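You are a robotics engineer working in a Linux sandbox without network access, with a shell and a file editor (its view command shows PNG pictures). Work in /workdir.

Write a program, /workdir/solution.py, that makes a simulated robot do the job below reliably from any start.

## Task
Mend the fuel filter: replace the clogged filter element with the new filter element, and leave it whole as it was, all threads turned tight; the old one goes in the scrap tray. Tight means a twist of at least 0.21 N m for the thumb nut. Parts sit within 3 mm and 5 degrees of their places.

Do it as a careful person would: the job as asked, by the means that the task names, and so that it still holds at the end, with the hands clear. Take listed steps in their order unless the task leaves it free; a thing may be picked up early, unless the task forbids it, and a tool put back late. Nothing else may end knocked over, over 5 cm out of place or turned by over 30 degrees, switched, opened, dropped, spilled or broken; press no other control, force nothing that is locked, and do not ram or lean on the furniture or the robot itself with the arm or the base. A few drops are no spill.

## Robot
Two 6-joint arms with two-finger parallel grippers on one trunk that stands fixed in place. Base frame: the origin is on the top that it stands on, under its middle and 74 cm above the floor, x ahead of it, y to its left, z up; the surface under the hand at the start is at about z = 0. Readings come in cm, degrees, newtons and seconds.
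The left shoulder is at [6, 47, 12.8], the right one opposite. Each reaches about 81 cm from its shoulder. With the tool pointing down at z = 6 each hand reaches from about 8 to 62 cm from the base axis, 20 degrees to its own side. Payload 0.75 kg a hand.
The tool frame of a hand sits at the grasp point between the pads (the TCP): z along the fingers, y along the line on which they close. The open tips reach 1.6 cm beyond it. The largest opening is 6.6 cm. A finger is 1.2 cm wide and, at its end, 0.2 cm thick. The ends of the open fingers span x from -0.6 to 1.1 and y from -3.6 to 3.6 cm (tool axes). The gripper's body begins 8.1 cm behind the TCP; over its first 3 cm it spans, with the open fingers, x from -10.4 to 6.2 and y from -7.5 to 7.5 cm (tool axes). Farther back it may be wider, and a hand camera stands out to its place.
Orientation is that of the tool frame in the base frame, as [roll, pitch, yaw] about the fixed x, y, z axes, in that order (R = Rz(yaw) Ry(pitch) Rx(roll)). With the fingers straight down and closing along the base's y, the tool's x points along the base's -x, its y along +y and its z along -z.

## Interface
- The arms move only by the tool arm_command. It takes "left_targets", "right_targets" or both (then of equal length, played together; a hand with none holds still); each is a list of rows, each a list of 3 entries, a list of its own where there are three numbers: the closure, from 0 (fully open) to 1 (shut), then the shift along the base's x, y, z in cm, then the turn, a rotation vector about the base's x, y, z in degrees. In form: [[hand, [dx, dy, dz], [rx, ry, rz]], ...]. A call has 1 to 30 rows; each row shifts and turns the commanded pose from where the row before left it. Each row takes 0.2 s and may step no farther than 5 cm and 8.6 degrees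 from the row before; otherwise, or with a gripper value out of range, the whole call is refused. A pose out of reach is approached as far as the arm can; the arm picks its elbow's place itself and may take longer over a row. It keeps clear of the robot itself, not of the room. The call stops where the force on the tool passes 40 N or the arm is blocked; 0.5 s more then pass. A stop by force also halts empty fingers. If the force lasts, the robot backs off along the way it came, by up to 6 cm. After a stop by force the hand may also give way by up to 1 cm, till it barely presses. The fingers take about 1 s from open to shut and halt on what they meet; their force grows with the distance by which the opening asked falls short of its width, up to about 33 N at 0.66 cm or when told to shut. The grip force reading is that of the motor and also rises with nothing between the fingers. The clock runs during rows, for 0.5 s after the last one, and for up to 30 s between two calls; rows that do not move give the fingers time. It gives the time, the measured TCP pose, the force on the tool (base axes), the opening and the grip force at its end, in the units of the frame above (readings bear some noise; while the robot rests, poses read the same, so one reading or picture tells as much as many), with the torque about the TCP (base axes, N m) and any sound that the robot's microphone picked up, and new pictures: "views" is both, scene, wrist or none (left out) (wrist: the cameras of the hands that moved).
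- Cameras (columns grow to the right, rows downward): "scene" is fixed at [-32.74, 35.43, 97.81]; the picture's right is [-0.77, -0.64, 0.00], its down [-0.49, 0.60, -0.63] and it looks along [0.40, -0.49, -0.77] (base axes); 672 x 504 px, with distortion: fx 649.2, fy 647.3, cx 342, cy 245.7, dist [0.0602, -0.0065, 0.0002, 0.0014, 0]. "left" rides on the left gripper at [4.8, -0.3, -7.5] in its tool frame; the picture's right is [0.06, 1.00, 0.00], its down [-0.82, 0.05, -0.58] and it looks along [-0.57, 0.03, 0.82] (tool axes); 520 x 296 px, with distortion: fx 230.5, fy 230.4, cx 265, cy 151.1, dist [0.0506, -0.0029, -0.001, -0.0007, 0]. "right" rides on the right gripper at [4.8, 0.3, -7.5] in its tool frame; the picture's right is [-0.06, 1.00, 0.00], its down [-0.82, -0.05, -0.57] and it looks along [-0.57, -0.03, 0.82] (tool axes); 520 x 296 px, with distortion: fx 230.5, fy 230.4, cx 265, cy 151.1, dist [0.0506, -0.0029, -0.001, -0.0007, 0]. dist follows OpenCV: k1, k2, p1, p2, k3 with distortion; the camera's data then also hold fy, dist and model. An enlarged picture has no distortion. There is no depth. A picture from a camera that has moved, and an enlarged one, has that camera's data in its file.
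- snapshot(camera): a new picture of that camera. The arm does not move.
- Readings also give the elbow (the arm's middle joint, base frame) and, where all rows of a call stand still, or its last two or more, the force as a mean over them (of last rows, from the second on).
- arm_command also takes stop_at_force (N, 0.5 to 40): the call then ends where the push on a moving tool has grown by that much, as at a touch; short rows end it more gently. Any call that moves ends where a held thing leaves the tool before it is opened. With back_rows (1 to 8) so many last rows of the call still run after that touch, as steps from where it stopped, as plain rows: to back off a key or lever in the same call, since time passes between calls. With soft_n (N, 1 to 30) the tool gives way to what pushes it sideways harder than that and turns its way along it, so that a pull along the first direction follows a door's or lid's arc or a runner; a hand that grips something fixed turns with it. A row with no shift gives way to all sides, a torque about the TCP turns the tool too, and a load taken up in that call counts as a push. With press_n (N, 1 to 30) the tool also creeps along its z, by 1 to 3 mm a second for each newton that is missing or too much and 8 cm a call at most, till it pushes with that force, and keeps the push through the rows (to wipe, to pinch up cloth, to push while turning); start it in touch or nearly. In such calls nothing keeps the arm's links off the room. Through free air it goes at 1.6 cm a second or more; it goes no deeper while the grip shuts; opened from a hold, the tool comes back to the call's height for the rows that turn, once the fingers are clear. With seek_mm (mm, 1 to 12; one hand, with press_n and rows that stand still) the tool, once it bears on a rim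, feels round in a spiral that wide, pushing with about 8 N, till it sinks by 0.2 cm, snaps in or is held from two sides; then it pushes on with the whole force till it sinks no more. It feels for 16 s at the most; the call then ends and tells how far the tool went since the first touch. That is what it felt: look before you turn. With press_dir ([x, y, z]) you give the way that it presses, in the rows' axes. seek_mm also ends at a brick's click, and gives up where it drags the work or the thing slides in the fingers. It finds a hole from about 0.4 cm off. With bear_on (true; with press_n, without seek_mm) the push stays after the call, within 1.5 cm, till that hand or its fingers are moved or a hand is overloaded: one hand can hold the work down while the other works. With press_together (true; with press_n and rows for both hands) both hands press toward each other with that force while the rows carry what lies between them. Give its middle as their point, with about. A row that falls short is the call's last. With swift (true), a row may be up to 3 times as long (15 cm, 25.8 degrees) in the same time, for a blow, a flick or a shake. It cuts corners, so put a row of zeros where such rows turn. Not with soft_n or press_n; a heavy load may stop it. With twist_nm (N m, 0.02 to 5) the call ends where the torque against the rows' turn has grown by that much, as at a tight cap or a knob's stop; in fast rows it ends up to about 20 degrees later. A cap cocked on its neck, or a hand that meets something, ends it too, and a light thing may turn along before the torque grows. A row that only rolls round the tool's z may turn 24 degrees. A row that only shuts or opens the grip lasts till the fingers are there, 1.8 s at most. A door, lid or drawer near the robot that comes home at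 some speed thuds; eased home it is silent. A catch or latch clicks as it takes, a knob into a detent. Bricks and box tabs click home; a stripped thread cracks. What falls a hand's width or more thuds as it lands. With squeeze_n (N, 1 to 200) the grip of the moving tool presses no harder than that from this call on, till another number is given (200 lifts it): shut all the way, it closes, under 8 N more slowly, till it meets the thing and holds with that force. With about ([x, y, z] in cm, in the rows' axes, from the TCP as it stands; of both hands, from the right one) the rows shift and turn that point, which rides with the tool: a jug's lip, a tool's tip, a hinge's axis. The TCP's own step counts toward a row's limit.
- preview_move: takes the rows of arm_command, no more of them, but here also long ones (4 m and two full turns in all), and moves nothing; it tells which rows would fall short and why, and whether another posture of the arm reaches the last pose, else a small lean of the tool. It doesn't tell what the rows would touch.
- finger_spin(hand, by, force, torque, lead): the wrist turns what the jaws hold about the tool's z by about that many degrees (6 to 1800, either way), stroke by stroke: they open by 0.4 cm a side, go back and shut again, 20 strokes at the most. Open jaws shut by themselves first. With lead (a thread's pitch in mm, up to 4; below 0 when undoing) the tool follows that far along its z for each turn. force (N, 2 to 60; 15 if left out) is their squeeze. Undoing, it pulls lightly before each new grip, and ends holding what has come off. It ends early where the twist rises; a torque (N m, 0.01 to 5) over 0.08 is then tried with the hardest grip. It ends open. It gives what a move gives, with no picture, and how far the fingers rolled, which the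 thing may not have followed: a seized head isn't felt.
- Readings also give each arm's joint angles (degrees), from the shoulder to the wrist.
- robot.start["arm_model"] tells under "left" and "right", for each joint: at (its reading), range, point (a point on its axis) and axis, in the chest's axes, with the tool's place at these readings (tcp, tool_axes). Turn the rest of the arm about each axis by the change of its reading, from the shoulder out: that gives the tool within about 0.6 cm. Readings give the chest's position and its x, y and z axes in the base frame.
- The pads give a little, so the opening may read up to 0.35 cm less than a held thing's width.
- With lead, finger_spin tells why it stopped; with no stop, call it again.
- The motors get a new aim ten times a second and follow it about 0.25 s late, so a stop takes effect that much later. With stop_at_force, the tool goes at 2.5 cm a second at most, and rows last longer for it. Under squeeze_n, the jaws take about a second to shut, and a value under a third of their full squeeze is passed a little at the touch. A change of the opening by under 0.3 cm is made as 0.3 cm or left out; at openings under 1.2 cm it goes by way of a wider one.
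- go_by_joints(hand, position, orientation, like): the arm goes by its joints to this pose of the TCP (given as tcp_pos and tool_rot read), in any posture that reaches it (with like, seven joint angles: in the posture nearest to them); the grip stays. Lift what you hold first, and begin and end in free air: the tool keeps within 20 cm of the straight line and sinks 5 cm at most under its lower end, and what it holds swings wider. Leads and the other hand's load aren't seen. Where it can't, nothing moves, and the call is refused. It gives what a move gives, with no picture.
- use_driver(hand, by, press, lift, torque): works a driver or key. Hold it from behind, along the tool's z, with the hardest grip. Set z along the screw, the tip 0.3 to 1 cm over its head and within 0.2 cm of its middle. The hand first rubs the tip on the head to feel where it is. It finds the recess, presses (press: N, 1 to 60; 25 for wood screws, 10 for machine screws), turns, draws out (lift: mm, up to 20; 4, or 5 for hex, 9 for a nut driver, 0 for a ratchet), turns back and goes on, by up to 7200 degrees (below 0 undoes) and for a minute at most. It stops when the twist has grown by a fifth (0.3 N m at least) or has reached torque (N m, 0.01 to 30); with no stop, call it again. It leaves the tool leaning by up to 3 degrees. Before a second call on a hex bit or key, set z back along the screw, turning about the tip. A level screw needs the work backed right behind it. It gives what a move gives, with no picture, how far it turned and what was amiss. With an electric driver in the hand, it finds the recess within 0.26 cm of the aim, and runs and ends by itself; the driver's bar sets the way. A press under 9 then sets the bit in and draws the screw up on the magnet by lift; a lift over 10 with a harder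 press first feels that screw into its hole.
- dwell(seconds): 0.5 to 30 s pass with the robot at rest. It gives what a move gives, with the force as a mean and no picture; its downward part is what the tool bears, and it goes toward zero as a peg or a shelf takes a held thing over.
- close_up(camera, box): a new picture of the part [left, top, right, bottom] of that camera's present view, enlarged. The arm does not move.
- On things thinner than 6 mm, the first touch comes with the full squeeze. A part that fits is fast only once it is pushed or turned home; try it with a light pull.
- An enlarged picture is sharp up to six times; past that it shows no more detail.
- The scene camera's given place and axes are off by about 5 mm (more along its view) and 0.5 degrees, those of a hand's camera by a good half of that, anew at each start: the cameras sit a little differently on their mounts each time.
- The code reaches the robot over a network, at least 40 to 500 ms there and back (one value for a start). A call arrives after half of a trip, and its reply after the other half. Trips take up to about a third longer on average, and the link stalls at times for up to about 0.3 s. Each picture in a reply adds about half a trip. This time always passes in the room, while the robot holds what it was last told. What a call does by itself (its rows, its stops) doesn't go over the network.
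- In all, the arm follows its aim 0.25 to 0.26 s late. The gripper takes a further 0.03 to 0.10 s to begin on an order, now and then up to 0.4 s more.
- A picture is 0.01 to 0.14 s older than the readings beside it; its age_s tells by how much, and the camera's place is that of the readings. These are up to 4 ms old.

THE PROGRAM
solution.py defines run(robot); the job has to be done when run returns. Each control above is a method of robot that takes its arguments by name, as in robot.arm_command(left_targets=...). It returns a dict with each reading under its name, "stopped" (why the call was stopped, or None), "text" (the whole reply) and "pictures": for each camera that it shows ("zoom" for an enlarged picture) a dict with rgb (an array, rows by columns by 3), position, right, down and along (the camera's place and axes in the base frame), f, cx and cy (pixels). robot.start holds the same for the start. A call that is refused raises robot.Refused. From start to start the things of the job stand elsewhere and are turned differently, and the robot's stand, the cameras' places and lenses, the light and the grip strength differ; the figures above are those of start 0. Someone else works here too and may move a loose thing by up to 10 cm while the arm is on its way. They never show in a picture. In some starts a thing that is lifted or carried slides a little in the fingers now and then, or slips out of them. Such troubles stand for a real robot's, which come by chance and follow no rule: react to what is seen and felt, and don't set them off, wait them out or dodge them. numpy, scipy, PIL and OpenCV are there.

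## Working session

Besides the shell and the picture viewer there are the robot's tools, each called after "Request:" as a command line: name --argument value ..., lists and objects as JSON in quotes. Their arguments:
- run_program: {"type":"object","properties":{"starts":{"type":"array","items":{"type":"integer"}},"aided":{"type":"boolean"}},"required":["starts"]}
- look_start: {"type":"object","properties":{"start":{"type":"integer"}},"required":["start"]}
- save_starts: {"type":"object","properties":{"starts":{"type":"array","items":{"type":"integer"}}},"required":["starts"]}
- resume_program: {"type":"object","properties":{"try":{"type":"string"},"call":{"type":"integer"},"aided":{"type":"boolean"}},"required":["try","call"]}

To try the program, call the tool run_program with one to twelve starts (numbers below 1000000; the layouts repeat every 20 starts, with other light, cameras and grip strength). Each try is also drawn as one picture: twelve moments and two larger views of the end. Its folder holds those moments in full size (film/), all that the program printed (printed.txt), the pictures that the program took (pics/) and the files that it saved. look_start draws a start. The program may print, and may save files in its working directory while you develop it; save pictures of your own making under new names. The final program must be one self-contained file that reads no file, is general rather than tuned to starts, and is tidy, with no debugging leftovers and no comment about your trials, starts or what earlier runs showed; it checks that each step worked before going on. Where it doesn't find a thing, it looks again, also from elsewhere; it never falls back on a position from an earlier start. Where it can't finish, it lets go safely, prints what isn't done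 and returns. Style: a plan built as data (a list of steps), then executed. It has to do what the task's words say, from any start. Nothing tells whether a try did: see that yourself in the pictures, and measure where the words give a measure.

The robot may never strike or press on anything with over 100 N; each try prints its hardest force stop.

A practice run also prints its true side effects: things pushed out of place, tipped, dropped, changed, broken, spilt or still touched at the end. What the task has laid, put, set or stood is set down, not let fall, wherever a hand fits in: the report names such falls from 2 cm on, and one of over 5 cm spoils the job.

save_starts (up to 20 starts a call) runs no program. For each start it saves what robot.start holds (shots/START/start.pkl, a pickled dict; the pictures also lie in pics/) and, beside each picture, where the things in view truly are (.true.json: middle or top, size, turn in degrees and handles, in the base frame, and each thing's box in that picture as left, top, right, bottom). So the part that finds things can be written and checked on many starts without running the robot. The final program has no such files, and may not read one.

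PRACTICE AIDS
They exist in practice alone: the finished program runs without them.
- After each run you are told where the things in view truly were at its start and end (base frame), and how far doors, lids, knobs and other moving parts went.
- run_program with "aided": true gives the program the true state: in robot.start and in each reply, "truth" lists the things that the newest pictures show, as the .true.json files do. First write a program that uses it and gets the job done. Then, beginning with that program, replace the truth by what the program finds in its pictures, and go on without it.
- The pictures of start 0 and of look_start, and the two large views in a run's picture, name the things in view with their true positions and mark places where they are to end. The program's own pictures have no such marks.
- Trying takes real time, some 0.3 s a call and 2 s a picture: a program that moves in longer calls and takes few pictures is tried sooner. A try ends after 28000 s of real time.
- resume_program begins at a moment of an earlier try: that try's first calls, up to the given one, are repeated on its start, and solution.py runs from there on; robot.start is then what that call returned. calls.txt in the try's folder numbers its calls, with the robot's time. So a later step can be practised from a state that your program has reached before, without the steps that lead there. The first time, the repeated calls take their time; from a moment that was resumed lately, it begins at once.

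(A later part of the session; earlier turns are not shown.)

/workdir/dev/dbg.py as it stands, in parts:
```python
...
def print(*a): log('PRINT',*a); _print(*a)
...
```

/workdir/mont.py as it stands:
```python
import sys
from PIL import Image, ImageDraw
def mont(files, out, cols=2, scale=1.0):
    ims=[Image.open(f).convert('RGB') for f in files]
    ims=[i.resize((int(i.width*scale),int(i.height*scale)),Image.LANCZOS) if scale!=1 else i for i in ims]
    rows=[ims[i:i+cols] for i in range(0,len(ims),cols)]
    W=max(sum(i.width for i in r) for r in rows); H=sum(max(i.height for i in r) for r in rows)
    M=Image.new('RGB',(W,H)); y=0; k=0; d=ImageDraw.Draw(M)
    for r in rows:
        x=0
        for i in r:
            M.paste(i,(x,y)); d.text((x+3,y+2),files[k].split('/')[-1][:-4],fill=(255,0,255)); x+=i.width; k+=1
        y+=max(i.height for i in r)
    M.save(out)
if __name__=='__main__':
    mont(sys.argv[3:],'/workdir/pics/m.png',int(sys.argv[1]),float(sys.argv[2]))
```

Request:
run_program --starts '[8000,8001,8002,8003,8004,8005,8006,8007,8008,8009]'

```text
start 8000: the program ran to its end; ended at 974 s after 511 calls; force stops 0; side effects: none; picture: runs/079_start8000/film.png
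truly, at the start (base frame, cm): new filter element middle [12.9, -23.5, 4.1], turned -125.0 degrees; filter cover middle [12.0, -10.0, 9.7], turned -90.0 degrees; thumb nut middle [12.0, -10.0, 13.5], turned -90.0 degrees; scrap top [15.0, 11.0, 0.4], turned -90.0 degrees; leaflet middle [40.3, -6.0, 13.3], turned -72.0 degrees; duct tape middle [44.0, -65.0, 2.4], turned -30.0 degrees; valve pack middle [14.4, 26.0, 1.1], turned 180.0 degrees
truly, at the end (base frame, cm): filter cover middle [12.0, -10.1, 9.7], turned -87.0 degrees; thumb nut middle [12.0, -10.0, 13.5], turned 59.0 degrees; clogged filter element middle [15.0, 9.5, 4.5], turned -119.0 degrees; duct tape middle [44.0, -65.0, 2.4], turned -30.0 degrees; valve pack middle [14.4, 26.0, 1.1], turned 180.0 degrees
Done: the filter is whole and tight with the new element, and the old one is in the scrap tray.

start 8001: the program ran to its end; ended at 898 s after 514 calls; force stops 0; side effects: none; picture: runs/079_start8001/film.png
truly, at the start (base frame, cm): new filter element middle [37.2, -13.5, 4.1], turned -56.0 degrees; filter cover middle [27.0, 5.0, 9.7], turned -90.0 degrees; thumb nut middle [27.0, 5.0, 13.5], turned -90.0 degrees; scrap top [30.0, 26.0, 0.4], turned -90.0 degrees; scrap tray middle [30.0, 26.0, 1.8], turned -90.0 degrees; valve pack middle [29.4, 41.0, 1.1], turned 180.0 degrees; leaflet middle [59.1, -1.4, 13.3], turned -94.0 degrees; ball bearing middle [3.4, 9.0, 0.7], turned -97.0 degrees
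truly, at the end (base frame, cm): filter cover middle [26.9, 5.1, 9.7], turned -96.0 degrees; thumb nut middle [27.0, 5.0, 13.5], turned 57.0 degrees; clogged filter element middle [29.9, 27.2, 4.5], turned -67.0 degrees; scrap top [30.0, 26.0, 0.4], turned -90.0 degrees; valve pack middle [29.4, 41.0, 1.1], turned 180.0 degrees; scrap tray middle [30.0, 26.0, 1.8], turned -90.0 degrees; duct tape middle [59.0, -50.0, 2.4], turned -30.0 degrees
put the new element in: the new element slipped out of the fingers
Done: the filter is whole and tight with the new element, and the old one is in the scrap tray.

start 8002: the program ran to its end; ended at 884 s after 554 calls; force stops 0; side effects: none; picture: runs/079_start8002/film.png
truly, at the start (base frame, cm): new filter element middle [30.6, -14.7, 4.1], turned -28.0 degrees; filter cover middle [27.0, 5.0, 9.7], turned -90.0 degrees; thumb nut middle [27.0, 5.0, 13.5], turned -90.0 degrees; scrap top [30.0, 26.0, 0.4], turned -90.0 degrees; scrap tray middle [30.0, 26.0, 1.8], turned -90.0 degrees; valve pack middle [29.4, 41.0, 1.1], turned 180.0 degrees; leaflet middle [54.0, 9.1, 13.3], turned -86.0 degrees; ball bearing middle [3.4, 9.0, 0.7], turned -97.0 degrees
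truly, at the end (base frame, cm): filter cover middle [27.0, 5.1, 9.7], turned -87.0 degrees; thumb nut middle [27.0, 5.0, 13.5], turned 55.0 degrees; clogged filter element middle [30.5, 27.2, 4.5], turned -59.0 degrees; scrap top [30.0, 26.0, 0.4], turned -90.0 degrees; valve pack middle [29.4, 41.0, 1.1], turned 180.0 degrees; scrap tray middle [30.0, 26.0, 1.8], turned -90.0 degrees; duct tape middle [59.0, -50.0, 2.4], turned -30.0 degrees
set the cover aside: the cover slipped out of the fingers
put the clogged element in the scrap tray: the clogged element slipped out of the fingers
put the cover on: the cover is not where it was
Done: the filter is whole and tight with the new element, and the old one is in the scrap tray.

start 8003: the program ran to its end; ended at 884 s after 472 calls; force stops 0; side effects: none; picture: runs/079_start8003/film.png
truly, at the start (base frame, cm): new filter element middle [12.7, -10.9, 4.1], turned 139.0 degrees; filter cover middle [27.0, -15.0, 9.7], turned -90.0 degrees; thumb nut middle [27.0, -15.0, 13.5], turned -90.0 degrees; scrap top [30.0, 6.0, 0.4], turned -90.0 degrees; leaflet middle [45.0, -26.3, 13.3], turned -92.0 degrees; valve pack middle [29.4, 21.0, 1.1], turned 180.0 degrees; ball bearing middle [3.4, -11.0, 0.7], turned -97.0 degrees; scrap tray middle [30.0, 6.0, 1.8], turned -90.0 degrees
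truly, at the end (base frame, cm): filter cover middle [27.0, -15.1, 9.7], turned -82.0 degrees; thumb nut middle [27.0, -15.0, 13.5], turned 52.0 degrees; clogged filter element middle [30.3, 7.8, 4.5], turned -80.0 degrees; scrap top [30.0, 6.0, 0.4], turned -90.0 degrees; leaflet middle [45.0, -26.3, 13.3], turned -92.0 degrees; valve pack middle [29.4, 21.0, 1.1], turned 180.0 degrees
Done: the filter is whole and tight with the new element, and the old one is in the scrap tray.

start 8004: the program ran to its end; ended at 748 s after 470 calls; force stops 0; side effects: none; picture: runs/079_start8004/film.png
truly, at the start (base frame, cm): new filter element middle [19.2, -10.4, 4.1], turned -13.0 degrees; filter cover middle [27.0, 5.0, 9.7], turned -90.0 degrees; thumb nut middle [27.0, 5.0, 13.5], turned -90.0 degrees; scrap top [30.0, 26.0, 0.4], turned -90.0 degrees; scrap tray middle [30.0, 26.0, 1.8], turned -90.0 degrees; leaflet middle [50.0, -3.0, 13.3], turned -92.0 degrees; valve pack middle [29.4, 41.0, 1.1], turned 180.0 degrees; ball bearing middle [3.4, 9.0, 0.7], turned -97.0 degrees
truly, at the end (base frame, cm): filter cover middle [26.9, 5.1, 9.7], turned -93.0 degrees; thumb nut middle [27.0, 5.0, 13.5], turned 54.0 degrees; clogged filter element middle [29.9, 27.2, 4.5], turned -67.0 degrees; scrap top [30.1, 25.9, 0.4], turned -90.0 degrees; valve pack middle [29.4, 41.0, 1.1], turned 180.0 degrees; scrap tray middle [30.1, 25.9, 1.8], turned -90.0 degrees; duct tape middle [59.0, -50.0, 2.4], turned -30.0 degrees
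Done: the filter is whole and tight with the new element, and the old one is in the scrap tray.

start 8005: the program ran to its end; ended at 831 s after 511 calls; force stops 0; side effects: none; picture: runs/079_start8005/film.png
truly, at the start (base frame, cm): new filter element middle [7.7, -24.8, 4.1], turned -128.0 degrees; filter cover middle [17.0, -15.0, 9.7], turned -90.0 degrees; thumb nut middle [17.0, -15.0, 13.5], turned -90.0 degrees; scrap top [20.0, 6.0, 0.4], turned -90.0 degrees; leaflet middle [42.8, -26.3, 13.3], turned -101.0 degrees; valve pack middle [19.4, 21.0, 1.1], turned 180.0 degrees
truly, at the end (base frame, cm): filter cover middle [17.1, -15.0, 9.7], turned -87.0 degrees; thumb nut middle [17.0, -15.0, 13.5], turned 78.0 degrees; clogged filter element middle [19.8, 7.7, 4.5], turned -87.0 degrees; scrap top [20.0, 6.0, 0.4], turned -90.0 degrees; leaflet middle [42.8, -26.3, 13.3], turned -101.0 degrees; valve pack middle [19.4, 21.0, 1.1], turned 180.0 degrees; duct tape middle [49.0, -70.0, 2.4], turned -30.0 degrees
set the thumb nut aside: the thumb nut slipped out of the fingers
Done: the filter is whole and tight with the new element, and the old one is in the scrap tray.

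start 8006: the program ran to its end; ended at 882 s after 556 calls; force stops 0; side effects: none; picture: runs/079_start8006/film.png
truly, at the start (base frame, cm): new filter element middle [26.2, -13.5, 4.1], turned 47.0 degrees; filter cover middle [27.0, 5.0, 9.7], turned -90.0 degrees; thumb nut middle [27.0, 5.0, 13.5], turned -90.0 degrees; scrap top [30.0, 26.0, 0.4], turned -90.0 degrees; scrap tray middle [30.0, 26.0, 1.8], turned -90.0 degrees; leaflet middle [54.5, 0.1, 13.3], turned -82.0 degrees; valve pack middle [29.4, 41.0, 1.1], turned 180.0 degrees; ball bearing middle [3.4, 9.0, 0.7], turned -97.0 degrees
truly, at the end (base frame, cm): filter cover middle [27.0, 5.0, 9.7], turned -95.0 degrees; thumb nut middle [27.0, 5.0, 13.5], turned 38.0 degrees; clogged filter element middle [30.5, 27.5, 4.5], turned -57.0 degrees; scrap top [30.1, 26.0, 0.4], turned -90.0 degrees; valve pack middle [29.4, 41.0, 1.1], turned 180.0 degrees; scrap tray middle [30.1, 26.0, 1.8], turned -90.0 degrees; duct tape middle [59.0, -50.0, 2.4], turned -30.0 degrees
put the new element in: the new element slipped out of the fingers
Done: the filter is whole and tight with the new element, and the old one is in the scrap tray.

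start 8007: the program ran to its end; ended at 760 s after 503 calls; force stops 0; side effects: none; picture: runs/079_start8007/film.png
truly, at the start (base frame, cm): new filter element middle [14.3, -24.4, 4.1], turned -136.0 degrees; filter cover middle [12.0, -10.0, 9.7], turned -90.0 degrees; thumb nut middle [12.0, -10.0, 13.5], turned -90.0 degrees; scrap top [15.0, 11.0, 0.4], turned -90.0 degrees; leaflet middle [41.5, -21.7, 13.3], turned -77.0 degrees; valve pack middle [14.4, 26.0, 1.1], turned 180.0 degrees; duct tape middle [44.0, -65.0, 2.4], turned -30.0 degrees
truly, at the end (base frame, cm): filter cover middle [12.1, -10.0, 9.7], turned -86.0 degrees; thumb nut middle [12.0, -10.0, 13.5], turned 52.0 degrees; clogged filter element middle [15.1, 11.4, 4.5], turned -88.0 degrees; scrap top [15.0, 11.0, 0.4], turned -90.0 degrees; leaflet middle [41.5, -21.7, 13.3], turned -77.0 degrees; duct tape middle [44.0, -65.0, 2.4], turned -30.0 degrees; valve pack middle [14.4, 26.0, 1.1], turned 180.0 degrees
Done: the filter is whole and tight with the new element, and the old one is in the scrap tray.

start 8008: the program ran to its end; ended at 920 s after 564 calls; force stops 0; side effects: none; picture: runs/079_start8008/film.png
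truly, at the start (base frame, cm): new filter element middle [21.5, -24.3, 4.1], turned 32.0 degrees; filter cover middle [12.0, -10.0, 9.7], turned -90.0 degrees; thumb nut middle [12.0, -10.0, 13.5], turned -90.0 degrees; scrap top [15.0, 11.0, 0.4], turned -90.0 degrees; duct tape middle [44.0, -65.0, 2.4], turned -30.0 degrees; leaflet middle [40.4, -16.1, 13.3], turned -90.0 degrees; valve pack middle [14.4, 26.0, 1.1], turned 180.0 degrees
truly, at the end (base frame, cm): filter cover middle [11.9, -10.0, 9.7], turned -83.0 degrees; thumb nut middle [12.0, -10.0, 13.5], turned 27.0 degrees; clogged filter element middle [15.2, 9.5, 4.5], turned -86.0 degrees; scrap top [15.0, 11.1, 0.4], turned -90.0 degrees; duct tape middle [44.0, -65.0, 2.4], turned -30.0 degrees; valve pack middle [14.4, 26.0, 1.1], turned 180.0 degrees; leaflet middle [40.4, -16.1, 13.3], turned -90.0 degrees
put the clogged element in the scrap tray: the clogged element slipped out of the fingers
start the thumb nut on its thread: the thumb nut slipped out of the fingers
start the thumb nut on its thread: the thumb nut is not where it was
Done: the filter is whole and tight with the new element, and the old one is in the scrap tray.

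start 8009: the program ran to its end; ended at 810 s after 555 calls; force stops 0; side effects: none; picture: runs/079_start8009/film.png
truly, at the start (base frame, cm): new filter element middle [16.3, -24.6, 4.1], turned 92.0 degrees; filter cover middle [27.0, -15.0, 9.7], turned -90.0 degrees; thumb nut middle [27.0, -15.0, 13.5], turned -90.0 degrees; scrap top [30.0, 6.0, 0.4], turned -90.0 degrees; leaflet middle [53.7, -14.4, 13.3], turned -93.0 degrees; valve pack middle [29.4, 21.0, 1.1], turned 180.0 degrees
truly, at the end (base frame, cm): filter cover middle [27.0, -14.9, 9.7], turned -81.0 degrees; thumb nut middle [27.0, -15.0, 13.5], turned 58.0 degrees; clogged filter element middle [30.2, 4.7, 4.5], turned -63.0 degrees; scrap top [30.0, 6.2, 0.4], turned -90.0 degrees; valve pack middle [29.4, 21.0, 1.1], turned 180.0 degrees
set the cover aside: the cover slipped out of the fingers
start the thumb nut on its thread: the thumb nut slipped out of the fingers
Done: the filter is whole and tight with the new element, and the old one is in the scrap tray.
```

```bash
cd /workdir; ls runs/079_start8000/film; python3 - <<'EOF'
import cv2,glob,numpy as np
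ims=[]
for r in sorted(glob.glob('/workdir/runs/079_*')):
    im=cv2.imread(r+'/film.png'); h,w=im.shape[:2]
    print(r,im.shape); break
EOF
```

```text
00_0s.png
01_36s.png
02_71s.png
03_115s.png
04_167s.png
05_240s.png
06_303s.png
07_419s.png
08_580s.png
09_715s.png
10_838s.png
11_974s.png
/workdir/runs/079_start8000 (1000, 1280, 3)
```

View /workdir/runs/079_start8008/film.png

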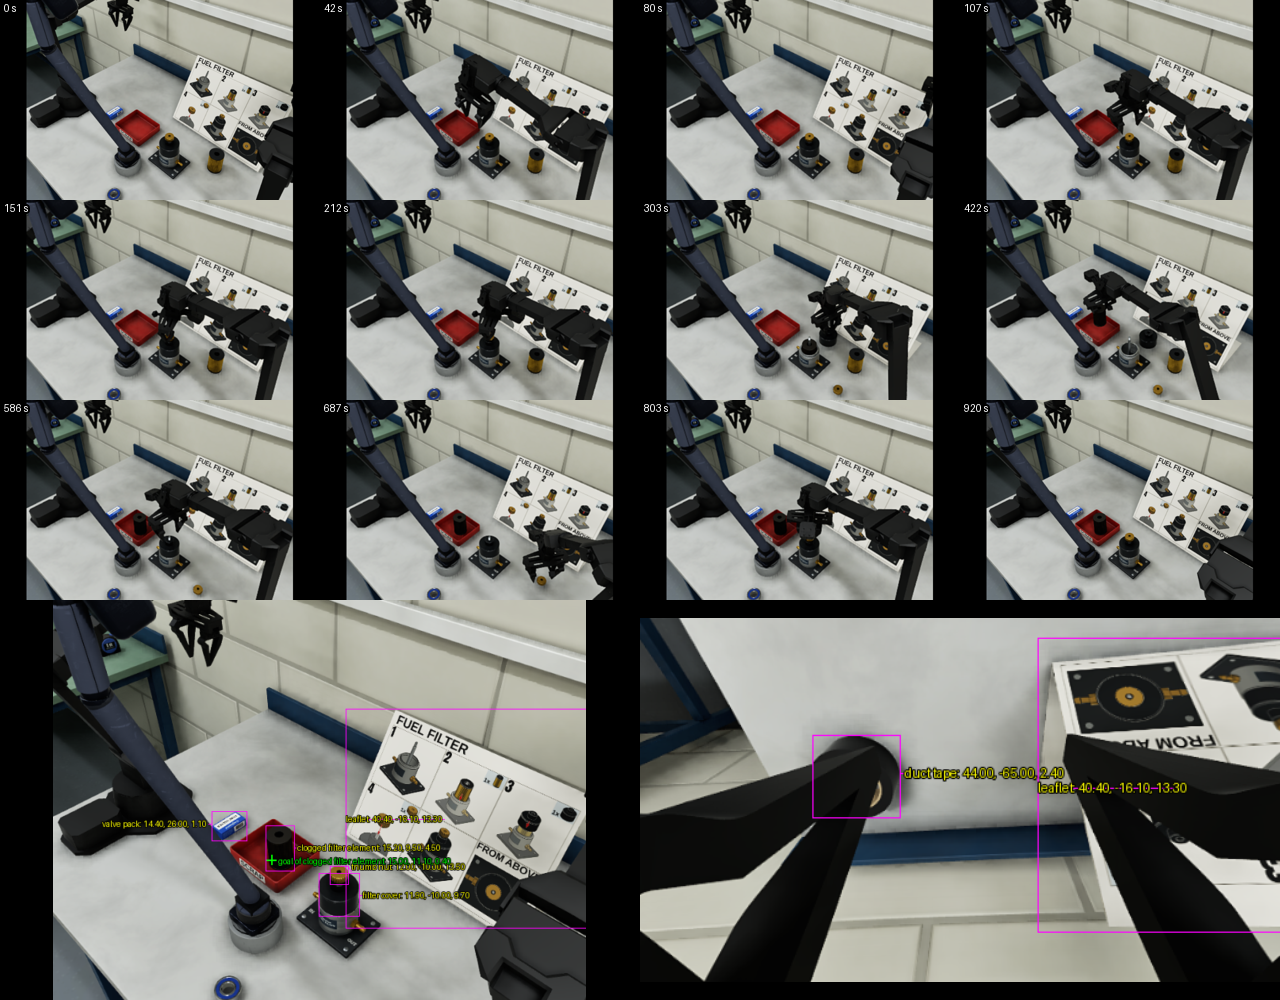

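```bash
cd /workdir && cat > dev/ends.py <<'EOF'
import cv2,glob,sys,numpy as np
ims=[]
for r in sorted(glob.glob(f'/workdir/runs/{sys.argv[1]}_*')):
    im=cv2.imread(sorted(glob.glob(r+'/film/*.png'))[-1]); im=cv2.resize(im,(480,360),interpolation=cv2.INTER_AREA)
    cv2.putText(im,r[-4:],(5,20),0,0.7,(255,0,255),2); ims.append(im)
while len(ims)%4: ims.append(0*ims[0])
cv2.imwrite('/workdir/pics/ends_'+sys.argv[1]+'.png',np.vstack([np.hstack(ims[k:k+4]) for k in range(0,len(ims),4)]))
EOF
python3 dev/ends.py 079
```

```text
(no output)
```

View /workdir/pics/ends_079.png

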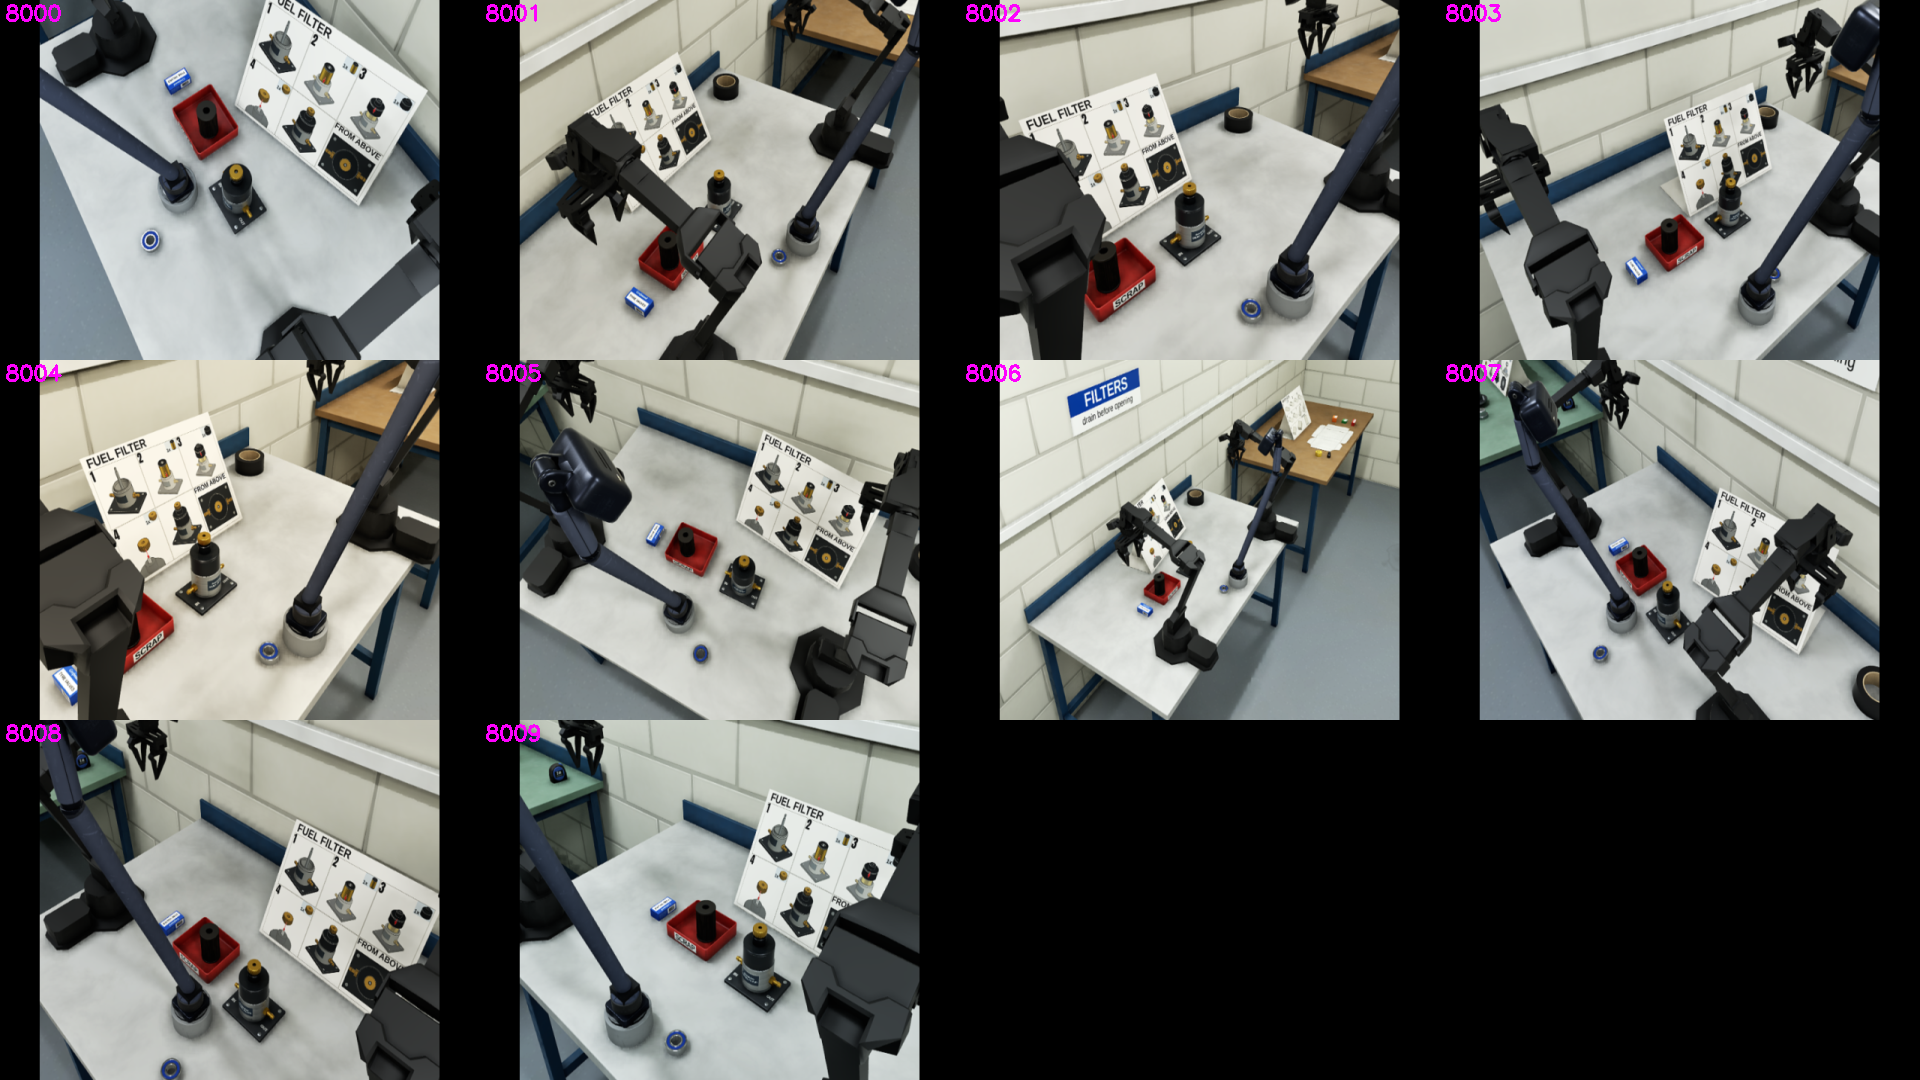

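Request:
run_program --starts '[8010,8011,8012,8013,8014,8015,8016,8017,8018,8019]'

```text
start 8010: the program ran to its end; ended at 1031 s after 524 calls; force stops 0; side effects: none; picture: runs/080_start8010/film.png
truly, at the start (base frame, cm): new filter element middle [28.4, -13.1, 4.1], turned 98.0 degrees; filter cover middle [27.0, 5.0, 9.7], turned -90.0 degrees; thumb nut middle [27.0, 5.0, 13.5], turned -90.0 degrees; scrap top [30.0, 26.0, 0.4], turned -90.0 degrees; scrap tray middle [30.0, 26.0, 1.8], turned -90.0 degrees; valve pack middle [29.4, 41.0, 1.1], turned 180.0 degrees; leaflet middle [58.3, 1.5, 13.3], turned -95.0 degrees; ball bearing middle [3.4, 9.0, 0.7], turned -97.0 degrees
truly, at the end (base frame, cm): filter cover middle [27.0, 5.1, 9.7], turned -92.0 degrees; thumb nut middle [27.0, 5.0, 13.5], turned 152.0 degrees; clogged filter element middle [29.8, 27.3, 4.5], turned -61.0 degrees; valve pack middle [29.4, 41.0, 1.1], turned 180.0 degrees; scrap tray middle [30.1, 25.9, 1.8], turned -90.0 degrees; duct tape middle [59.0, -50.0, 2.4], turned -30.0 degrees
start the thumb nut on its thread: the thumb nut is not where it was
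Done: the filter is whole and tight with the new element, and the old one is in the scrap tray.

start 8011: the program ran to its end; ended at 923 s after 533 calls; force stops 0; side effects: none; picture: runs/080_start8011/film.png
truly, at the start (base frame, cm): new filter element middle [36.9, -11.9, 4.1], turned 90.0 degrees; filter cover middle [27.0, 5.0, 9.7], turned -90.0 degrees; thumb nut middle [27.0, 5.0, 13.5], turned -90.0 degrees; scrap top [30.0, 26.0, 0.4], turned -90.0 degrees; scrap tray middle [30.0, 26.0, 1.8], turned -90.0 degrees; valve pack middle [29.4, 41.0, 1.1], turned 180.0 degrees; leaflet middle [58.4, 8.2, 13.3], turned -86.0 degrees; ball bearing middle [3.4, 9.0, 0.7], turned -97.0 degrees
truly, at the end (base frame, cm): filter cover middle [27.0, 5.0, 9.7], turned -109.0 degrees; thumb nut middle [27.0, 5.0, 13.5], turned 50.0 degrees; clogged filter element middle [30.1, 27.1, 4.5], turned -61.0 degrees; scrap top [30.0, 26.0, 0.4], turned -90.0 degrees; valve pack middle [29.4, 41.0, 1.1], turned 180.0 degrees; scrap tray middle [30.0, 26.0, 1.8], turned -90.0 degrees; duct tape middle [59.0, -50.0, 2.4], turned -30.0 degrees
set the cover aside: the cover slipped out of the fingers
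Done: the filter is whole and tight with the new element, and the old one is in the scrap tray.

start 8012: the program ran to its end; ended at 844 s after 545 calls; force stops 0; side effects: none; picture: runs/080_start8012/film.png
truly, at the start (base frame, cm): new filter element middle [22.3, -18.2, 4.1], turned -85.0 degrees; filter cover middle [27.0, 5.0, 9.7], turned -90.0 degrees; thumb nut middle [27.0, 5.0, 13.5], turned -90.0 degrees; scrap top [30.0, 26.0, 0.4], turned -90.0 degrees; scrap tray middle [30.0, 26.0, 1.8], turned -90.0 degrees; valve pack middle [29.4, 41.0, 1.1], turned 180.0 degrees; leaflet middle [54.0, 6.7, 13.3], turned -101.0 degrees; ball bearing middle [3.4, 9.0, 0.7], turned -97.0 degrees
truly, at the end (base frame, cm): filter cover middle [27.0, 5.0, 9.7], turned -91.0 degrees; thumb nut middle [27.0, 5.0, 13.5], turned 60.0 degrees; clogged filter element middle [29.8, 27.4, 4.5], turned -64.0 degrees; scrap top [30.0, 26.0, 0.4], turned -90.0 degrees; valve pack middle [29.4, 41.0, 1.1], turned 180.0 degrees; scrap tray middle [30.0, 26.0, 1.8], turned -90.0 degrees; duct tape middle [59.0, -50.0, 2.4], turned -30.0 degrees
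Done: the filter is whole and tight with the new element, and the old one is in the scrap tray.

start 8013: the program ran to its end; ended at 987 s after 607 calls; force stops 0; side effects: none; picture: runs/080_start8013/film.png
truly, at the start (base frame, cm): new filter element middle [21.4, -22.8, 4.1], turned 126.0 degrees; filter cover middle [12.0, -10.0, 9.7], turned -90.0 degrees; thumb nut middle [12.0, -10.0, 13.5], turned -90.0 degrees; scrap top [15.0, 11.0, 0.4], turned -90.0 degrees; leaflet middle [42.2, -13.7, 13.3], turned -102.0 degrees; valve pack middle [14.4, 26.0, 1.1], turned 180.0 degrees
truly, at the end (base frame, cm): filter cover middle [12.0, -10.0, 9.7], turned -93.0 degrees; thumb nut middle [12.0, -10.0, 13.5], turned -39.0 degrees; clogged filter element middle [15.2, 12.7, 4.5], turned -85.0 degrees; scrap top [15.0, 11.0, 0.4], turned -90.0 degrees; duct tape middle [44.0, -65.0, 2.4], turned -30.0 degrees; valve pack middle [14.4, 26.0, 1.1], turned 180.0 degrees; leaflet middle [44.4, -14.7, 13.3], turned -98.0 degrees
put the clogged element in the scrap tray: the clogged element slipped out of the fingers
put the cover on: the cover is not where it was
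put the cover on: the cover slipped out of the fingers
Done: the filter is whole and tight with the new element, and the old one is in the scrap tray.

start 8014: the program ran to its end; ended at 730 s after 475 calls; force stops 0; side effects: none; picture: runs/080_start8014/film.png
truly, at the start (base frame, cm): new filter element middle [6.1, -21.2, 4.1], turned 93.0 degrees; filter cover middle [12.0, -10.0, 9.7], turned -90.0 degrees; thumb nut middle [12.0, -10.0, 13.5], turned -90.0 degrees; scrap top [15.0, 11.0, 0.4], turned -90.0 degrees; duct tape middle [44.0, -65.0, 2.4], turned -30.0 degrees; valve pack middle [14.4, 26.0, 1.1], turned 180.0 degrees
truly, at the end (base frame, cm): filter cover middle [12.0, -10.0, 9.7], turned -87.0 degrees; thumb nut middle [12.0, -10.0, 13.5], turned 53.0 degrees; clogged filter element middle [14.9, 11.1, 4.5], turned -74.0 degrees; scrap top [15.0, 11.1, 0.4], turned -90.0 degrees; duct tape middle [44.0, -65.0, 2.4], turned -30.0 degrees; valve pack middle [14.4, 26.0, 1.1], turned 180.0 degrees
Done: the filter is whole and tight with the new element, and the old one is in the scrap tray.

start 8015: the program ran to its end; ended at 800 s after 490 calls; force stops 0; side effects: none; picture: runs/080_start8015/film.png
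truly, at the start (base frame, cm): new filter element middle [15.2, -23.4, 4.1], turned -105.0 degrees; filter cover middle [12.0, -10.0, 9.7], turned -90.0 degrees; thumb nut middle [12.0, -10.0, 13.5], turned -90.0 degrees; scrap top [15.0, 11.0, 0.4], turned -90.0 degrees; leaflet middle [39.0, -15.6, 13.3], turned -88.0 degrees; duct tape middle [44.0, -65.0, 2.4], turned -30.0 degrees; valve pack middle [14.4, 26.0, 1.1], turned 180.0 degrees
truly, at the end (base frame, cm): filter cover middle [12.0, -10.0, 9.7], turned -84.0 degrees; thumb nut middle [12.0, -10.0, 13.5], turned 53.0 degrees; clogged filter element middle [15.1, 9.5, 4.5], turned -72.0 degrees; scrap top [15.0, 11.0, 0.4], turned -90.0 degrees; duct tape middle [44.0, -65.0, 2.4], turned -30.0 degrees; valve pack middle [14.4, 26.0, 1.1], turned 180.0 degrees; leaflet middle [39.0, -15.6, 13.3], turned -88.0 degrees
Done: the filter is whole and tight with the new element, and the old one is in the scrap tray.

start 8016: the program ran to its end; ended at 572 s after 348 calls; force stops 0; side effects: none; picture: runs/080_start8016/film.png
truly, at the start (base frame, cm): new filter element middle [10.9, -24.4, 4.1], turned -32.0 degrees; filter cover middle [12.0, -10.0, 9.7], turned -90.0 degrees; thumb nut middle [12.0, -10.0, 13.5], turned -90.0 degrees; scrap top [15.0, 11.0, 0.4], turned -90.0 degrees; valve pack middle [14.4, 26.0, 1.1], turned 180.0 degrees; leaflet middle [33.6, -0.6, 13.3], turned -88.0 degrees
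truly, at the end (base frame, cm): 
set the thumb nut aside: the thumb nut slipped out of the fingers
start the thumb nut on its thread: no hand can move the thumb nut
start the thumb nut on its thread: no hand can move the thumb nut
start the thumb nut on its thread: no hand can move the thumb nut
start the thumb nut on its thread: no hand can move the thumb nut
start the thumb nut on its thread: no hand can move the thumb nut
start the thumb nut on its thread: no hand can move the thumb nut
start the thumb nut on its thread: no hand can move the thumb nut
start the thumb nut on its thread: no hand can move the thumb nut
Not done: start the thumb nut on its thread; turn the thumb nut tight; see that the scrap tray is in its place

start 8017: the program ran to its end; ended at 690 s after 469 calls; force stops 0; side effects: none; picture: runs/080_start8017/film.png
truly, at the start (base frame, cm): new filter element middle [15.6, -22.6, 4.1], turned 147.0 degrees; filter cover middle [27.0, -15.0, 9.7], turned -90.0 degrees; thumb nut middle [27.0, -15.0, 13.5], turned -90.0 degrees; scrap top [30.0, 6.0, 0.4], turned -90.0 degrees; leaflet middle [52.8, -8.5, 13.3], turned -94.0 degrees; valve pack middle [29.4, 21.0, 1.1], turned 180.0 degrees
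truly, at the end (base frame, cm): filter cover middle [27.0, -15.0, 9.7], turned -88.0 degrees; thumb nut middle [27.0, -15.0, 13.5], turned 53.0 degrees; clogged filter element middle [30.2, 4.7, 4.5], turned -67.0 degrees; scrap top [30.0, 6.0, 0.4], turned -90.0 degrees; valve pack middle [29.4, 21.0, 1.1], turned 180.0 degrees
Done: the filter is whole and tight with the new element, and the old one is in the scrap tray.

start 8018: the program ran to its end; ended at 955 s after 546 calls; force stops 0; side effects: none; picture: runs/080_start8018/film.png
truly, at the start (base frame, cm): new filter element middle [20.5, -26.0, 4.1], turned -40.0 degrees; filter cover middle [12.0, -10.0, 9.7], turned -90.0 degrees; thumb nut middle [12.0, -10.0, 13.5], turned -90.0 degrees; scrap top [15.0, 11.0, 0.4], turned -90.0 degrees; valve pack middle [14.4, 26.0, 1.1], turned 180.0 degrees
truly, at the end (base frame, cm): filter cover middle [12.0, -9.9, 9.7], turned -83.0 degrees; thumb nut middle [12.0, -10.0, 13.5], turned 67.0 degrees; clogged filter element middle [15.8, 11.1, 3.1], turned 0.0 degrees; scrap top [15.0, 11.0, 0.4], turned -90.0 degrees; duct tape middle [44.0, -65.0, 2.4], turned -30.0 degrees; valve pack middle [14.4, 26.0, 1.1], turned 180.0 degrees
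put the clogged element in the scrap tray: the clogged element slipped out of the fingers
Done: the filter is whole and tight with the new element, and the old one is in the scrap tray.

start 8019: the program ran to its end; ended at 1068 s after 528 calls; force stops 0; side effects: none; picture: runs/080_start8019/film.png
truly, at the start (base frame, cm): new filter element middle [11.2, 18.9, 4.1], turned -102.0 degrees; filter cover middle [13.0, 5.0, 9.7], turned 90.0 degrees; thumb nut middle [13.0, 5.0, 13.5], turned 90.0 degrees; ball bearing middle [36.6, 1.0, 0.7], turned 83.0 degrees; valve pack middle [10.6, -31.0, 1.1], turned 0.0 degrees
truly, at the end (base frame, cm): new filter element middle [13.0, 5.0, 5.9], turned -102.0 degrees; filter cover middle [12.9, 5.0, 9.7], turned 86.0 degrees; thumb nut middle [13.0, 5.0, 13.5], turned -124.0 degrees; clogged filter element middle [9.7, -17.3, 4.5], turned 122.0 degrees; scrap top [10.0, -16.0, 0.4], turned 90.0 degrees; valve pack middle [10.6, -31.0, 1.1], turned 0.0 degrees
Done: the filter is whole and tight with the new element, and the old one is in the scrap tray.
```

View /workdir/runs/080_start8016/film.png

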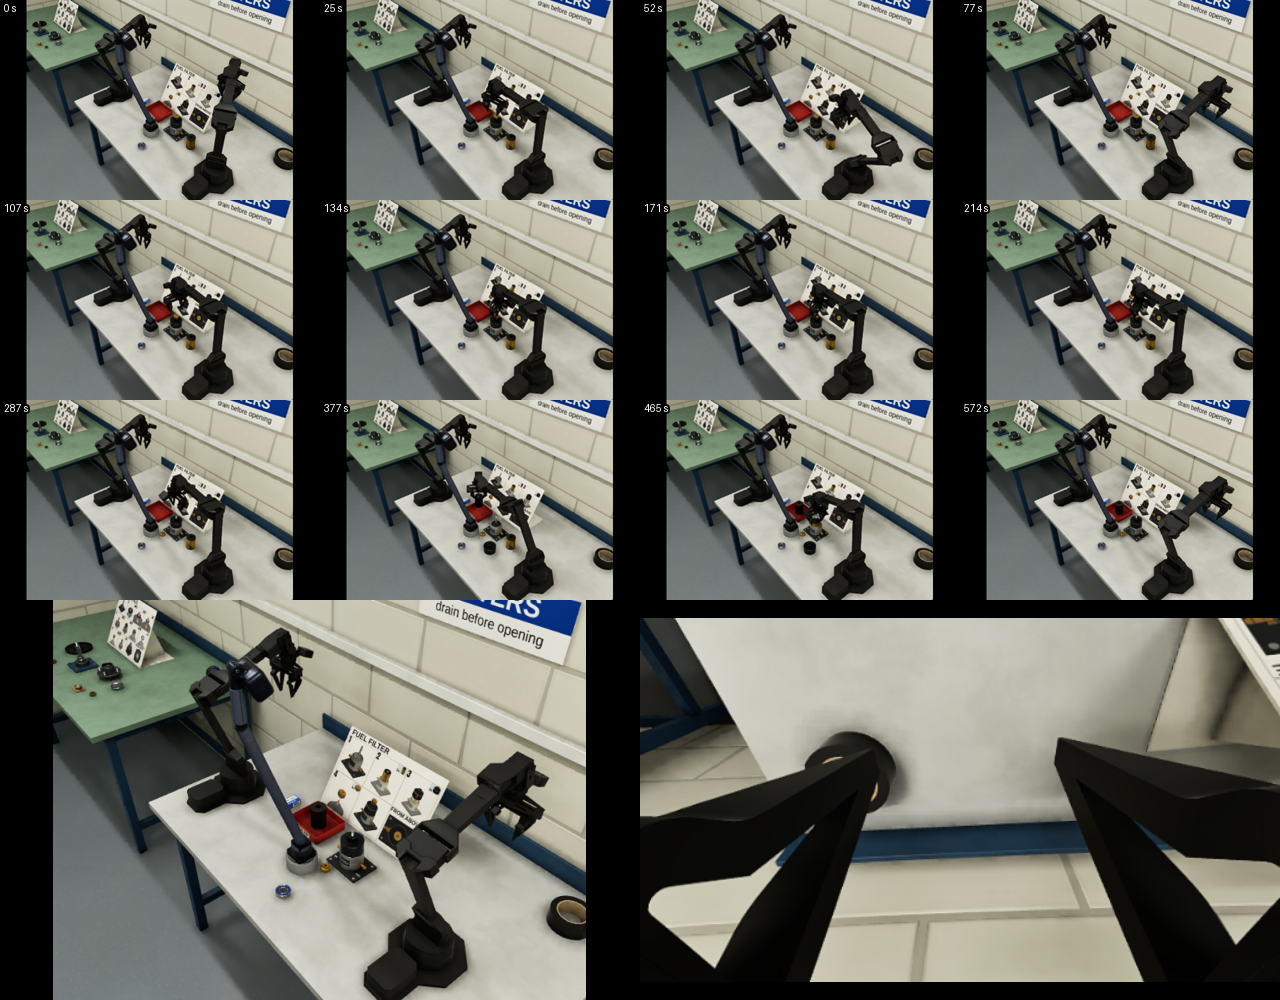

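View /workdir/runs/080_start8013/film.png

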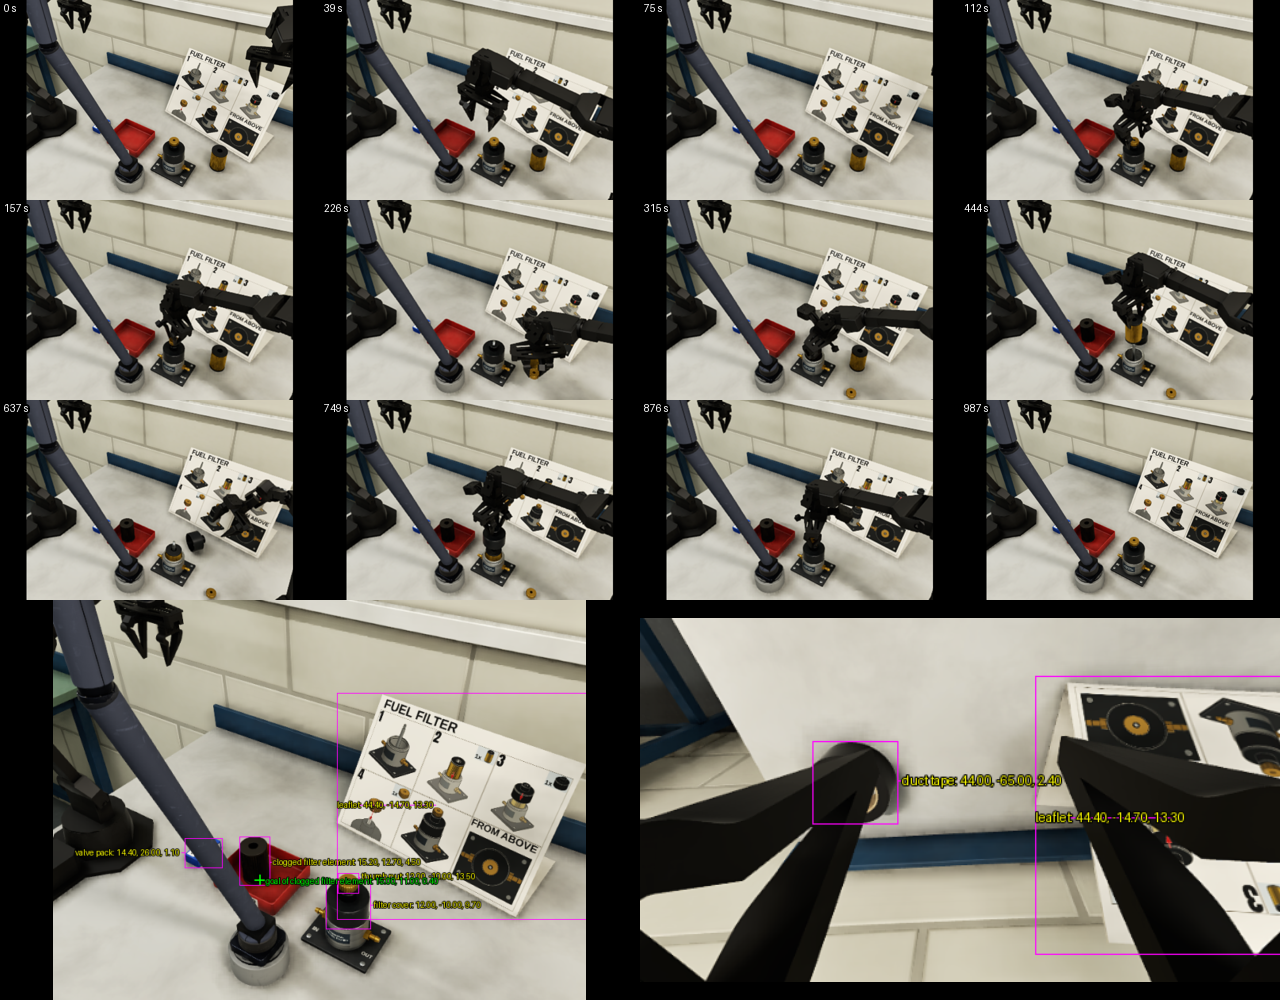

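```bash
cd /workdir; for s in 8016 8013; do ls runs/080_start$s/pics/*.png | xargs -n1 basename | sort -n | tr '\n' ' '; echo; done
```

```text
000_left.png 000_right.png 000_scene.png 002_scene.png 007_right.png 009_zoom.png 010_zoom.png 013_zoom.png 016_zoom.png 018_zoom.png 019_zoom.png 022_right.png 026_right.png 029_right.png 033_scene.png 037_right.png 041_scene.png 045_zoom.png 048_zoom.png 050_zoom.png 147_zoom.png 149_zoom.png 152_zoom.png 155_right.png 157_zoom.png 159_zoom.png 161_zoom.png 188_zoom.png 204_zoom.png 207_right.png 209_right.png 233_zoom.png 253_right.png 255_right.png 256_zoom.png 260_zoom.png 262_zoom.png 273_zoom.png 278_zoom.png 321_zoom.png 325_zoom.png 330_zoom.png 339_zoom.png 350_zoom.png 385_zoom.png 
000_left.png 000_right.png 000_scene.png 002_scene.png 007_right.png 009_zoom.png 010_zoom.png 013_zoom.png 016_zoom.png 018_zoom.png 019_zoom.png 022_right.png 026_right.png 029_right.png 033_scene.png 037_right.png 041_scene.png 044_zoom.png 046_zoom.png 049_zoom.png 144_zoom.png 160_zoom.png 179_zoom.png 193_zoom.png 195_right.png 197_right.png 223_right.png 226_right.png 228_zoom.png 230_zoom.png 232_zoom.png 255_zoom.png 279_right.png 281_right.png 282_zoom.png 287_zoom.png 290_zoom.png 300_zoom.png 306_zoom.png 354_zoom.png 359_zoom.png 361_right.png 363_zoom.png 365_zoom.png 367_zoom.png 372_zoom.png 374_zoom.png 383_zoom.png 396_zoom.png 398_zoom.png 400_zoom.png 403_right.png 405_zoom.png 407_zoom.png 409_zoom.png 414_zoom.png 417_zoom.png 432_zoom.png 440_zoom.png 453_zoom.png 455_zoom.png 457_zoom.png 462_zoom.png 464_zoom.png 473_zoom.png 479_zoom.png 512_zoom.png 516_zoom.png 520_zoom.png 528_zoom.png 538_zoom.png 651_zoom.png 654_right.png 656_right.png 
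```

```bash
cd /workdir && python3 mont.py 3 1 runs/080_start8016/pics/{155_right,157_zoom,159_zoom,161_zoom,207_right,253_right}.png runs/080_start8013/pics/{383_zoom,396_zoom,403_right,405_zoom,407_zoom,409_zoom,414_zoom,417_zoom,432_zoom,440_zoom,453_zoom,455_zoom}.png
```

```text
(no output)
```

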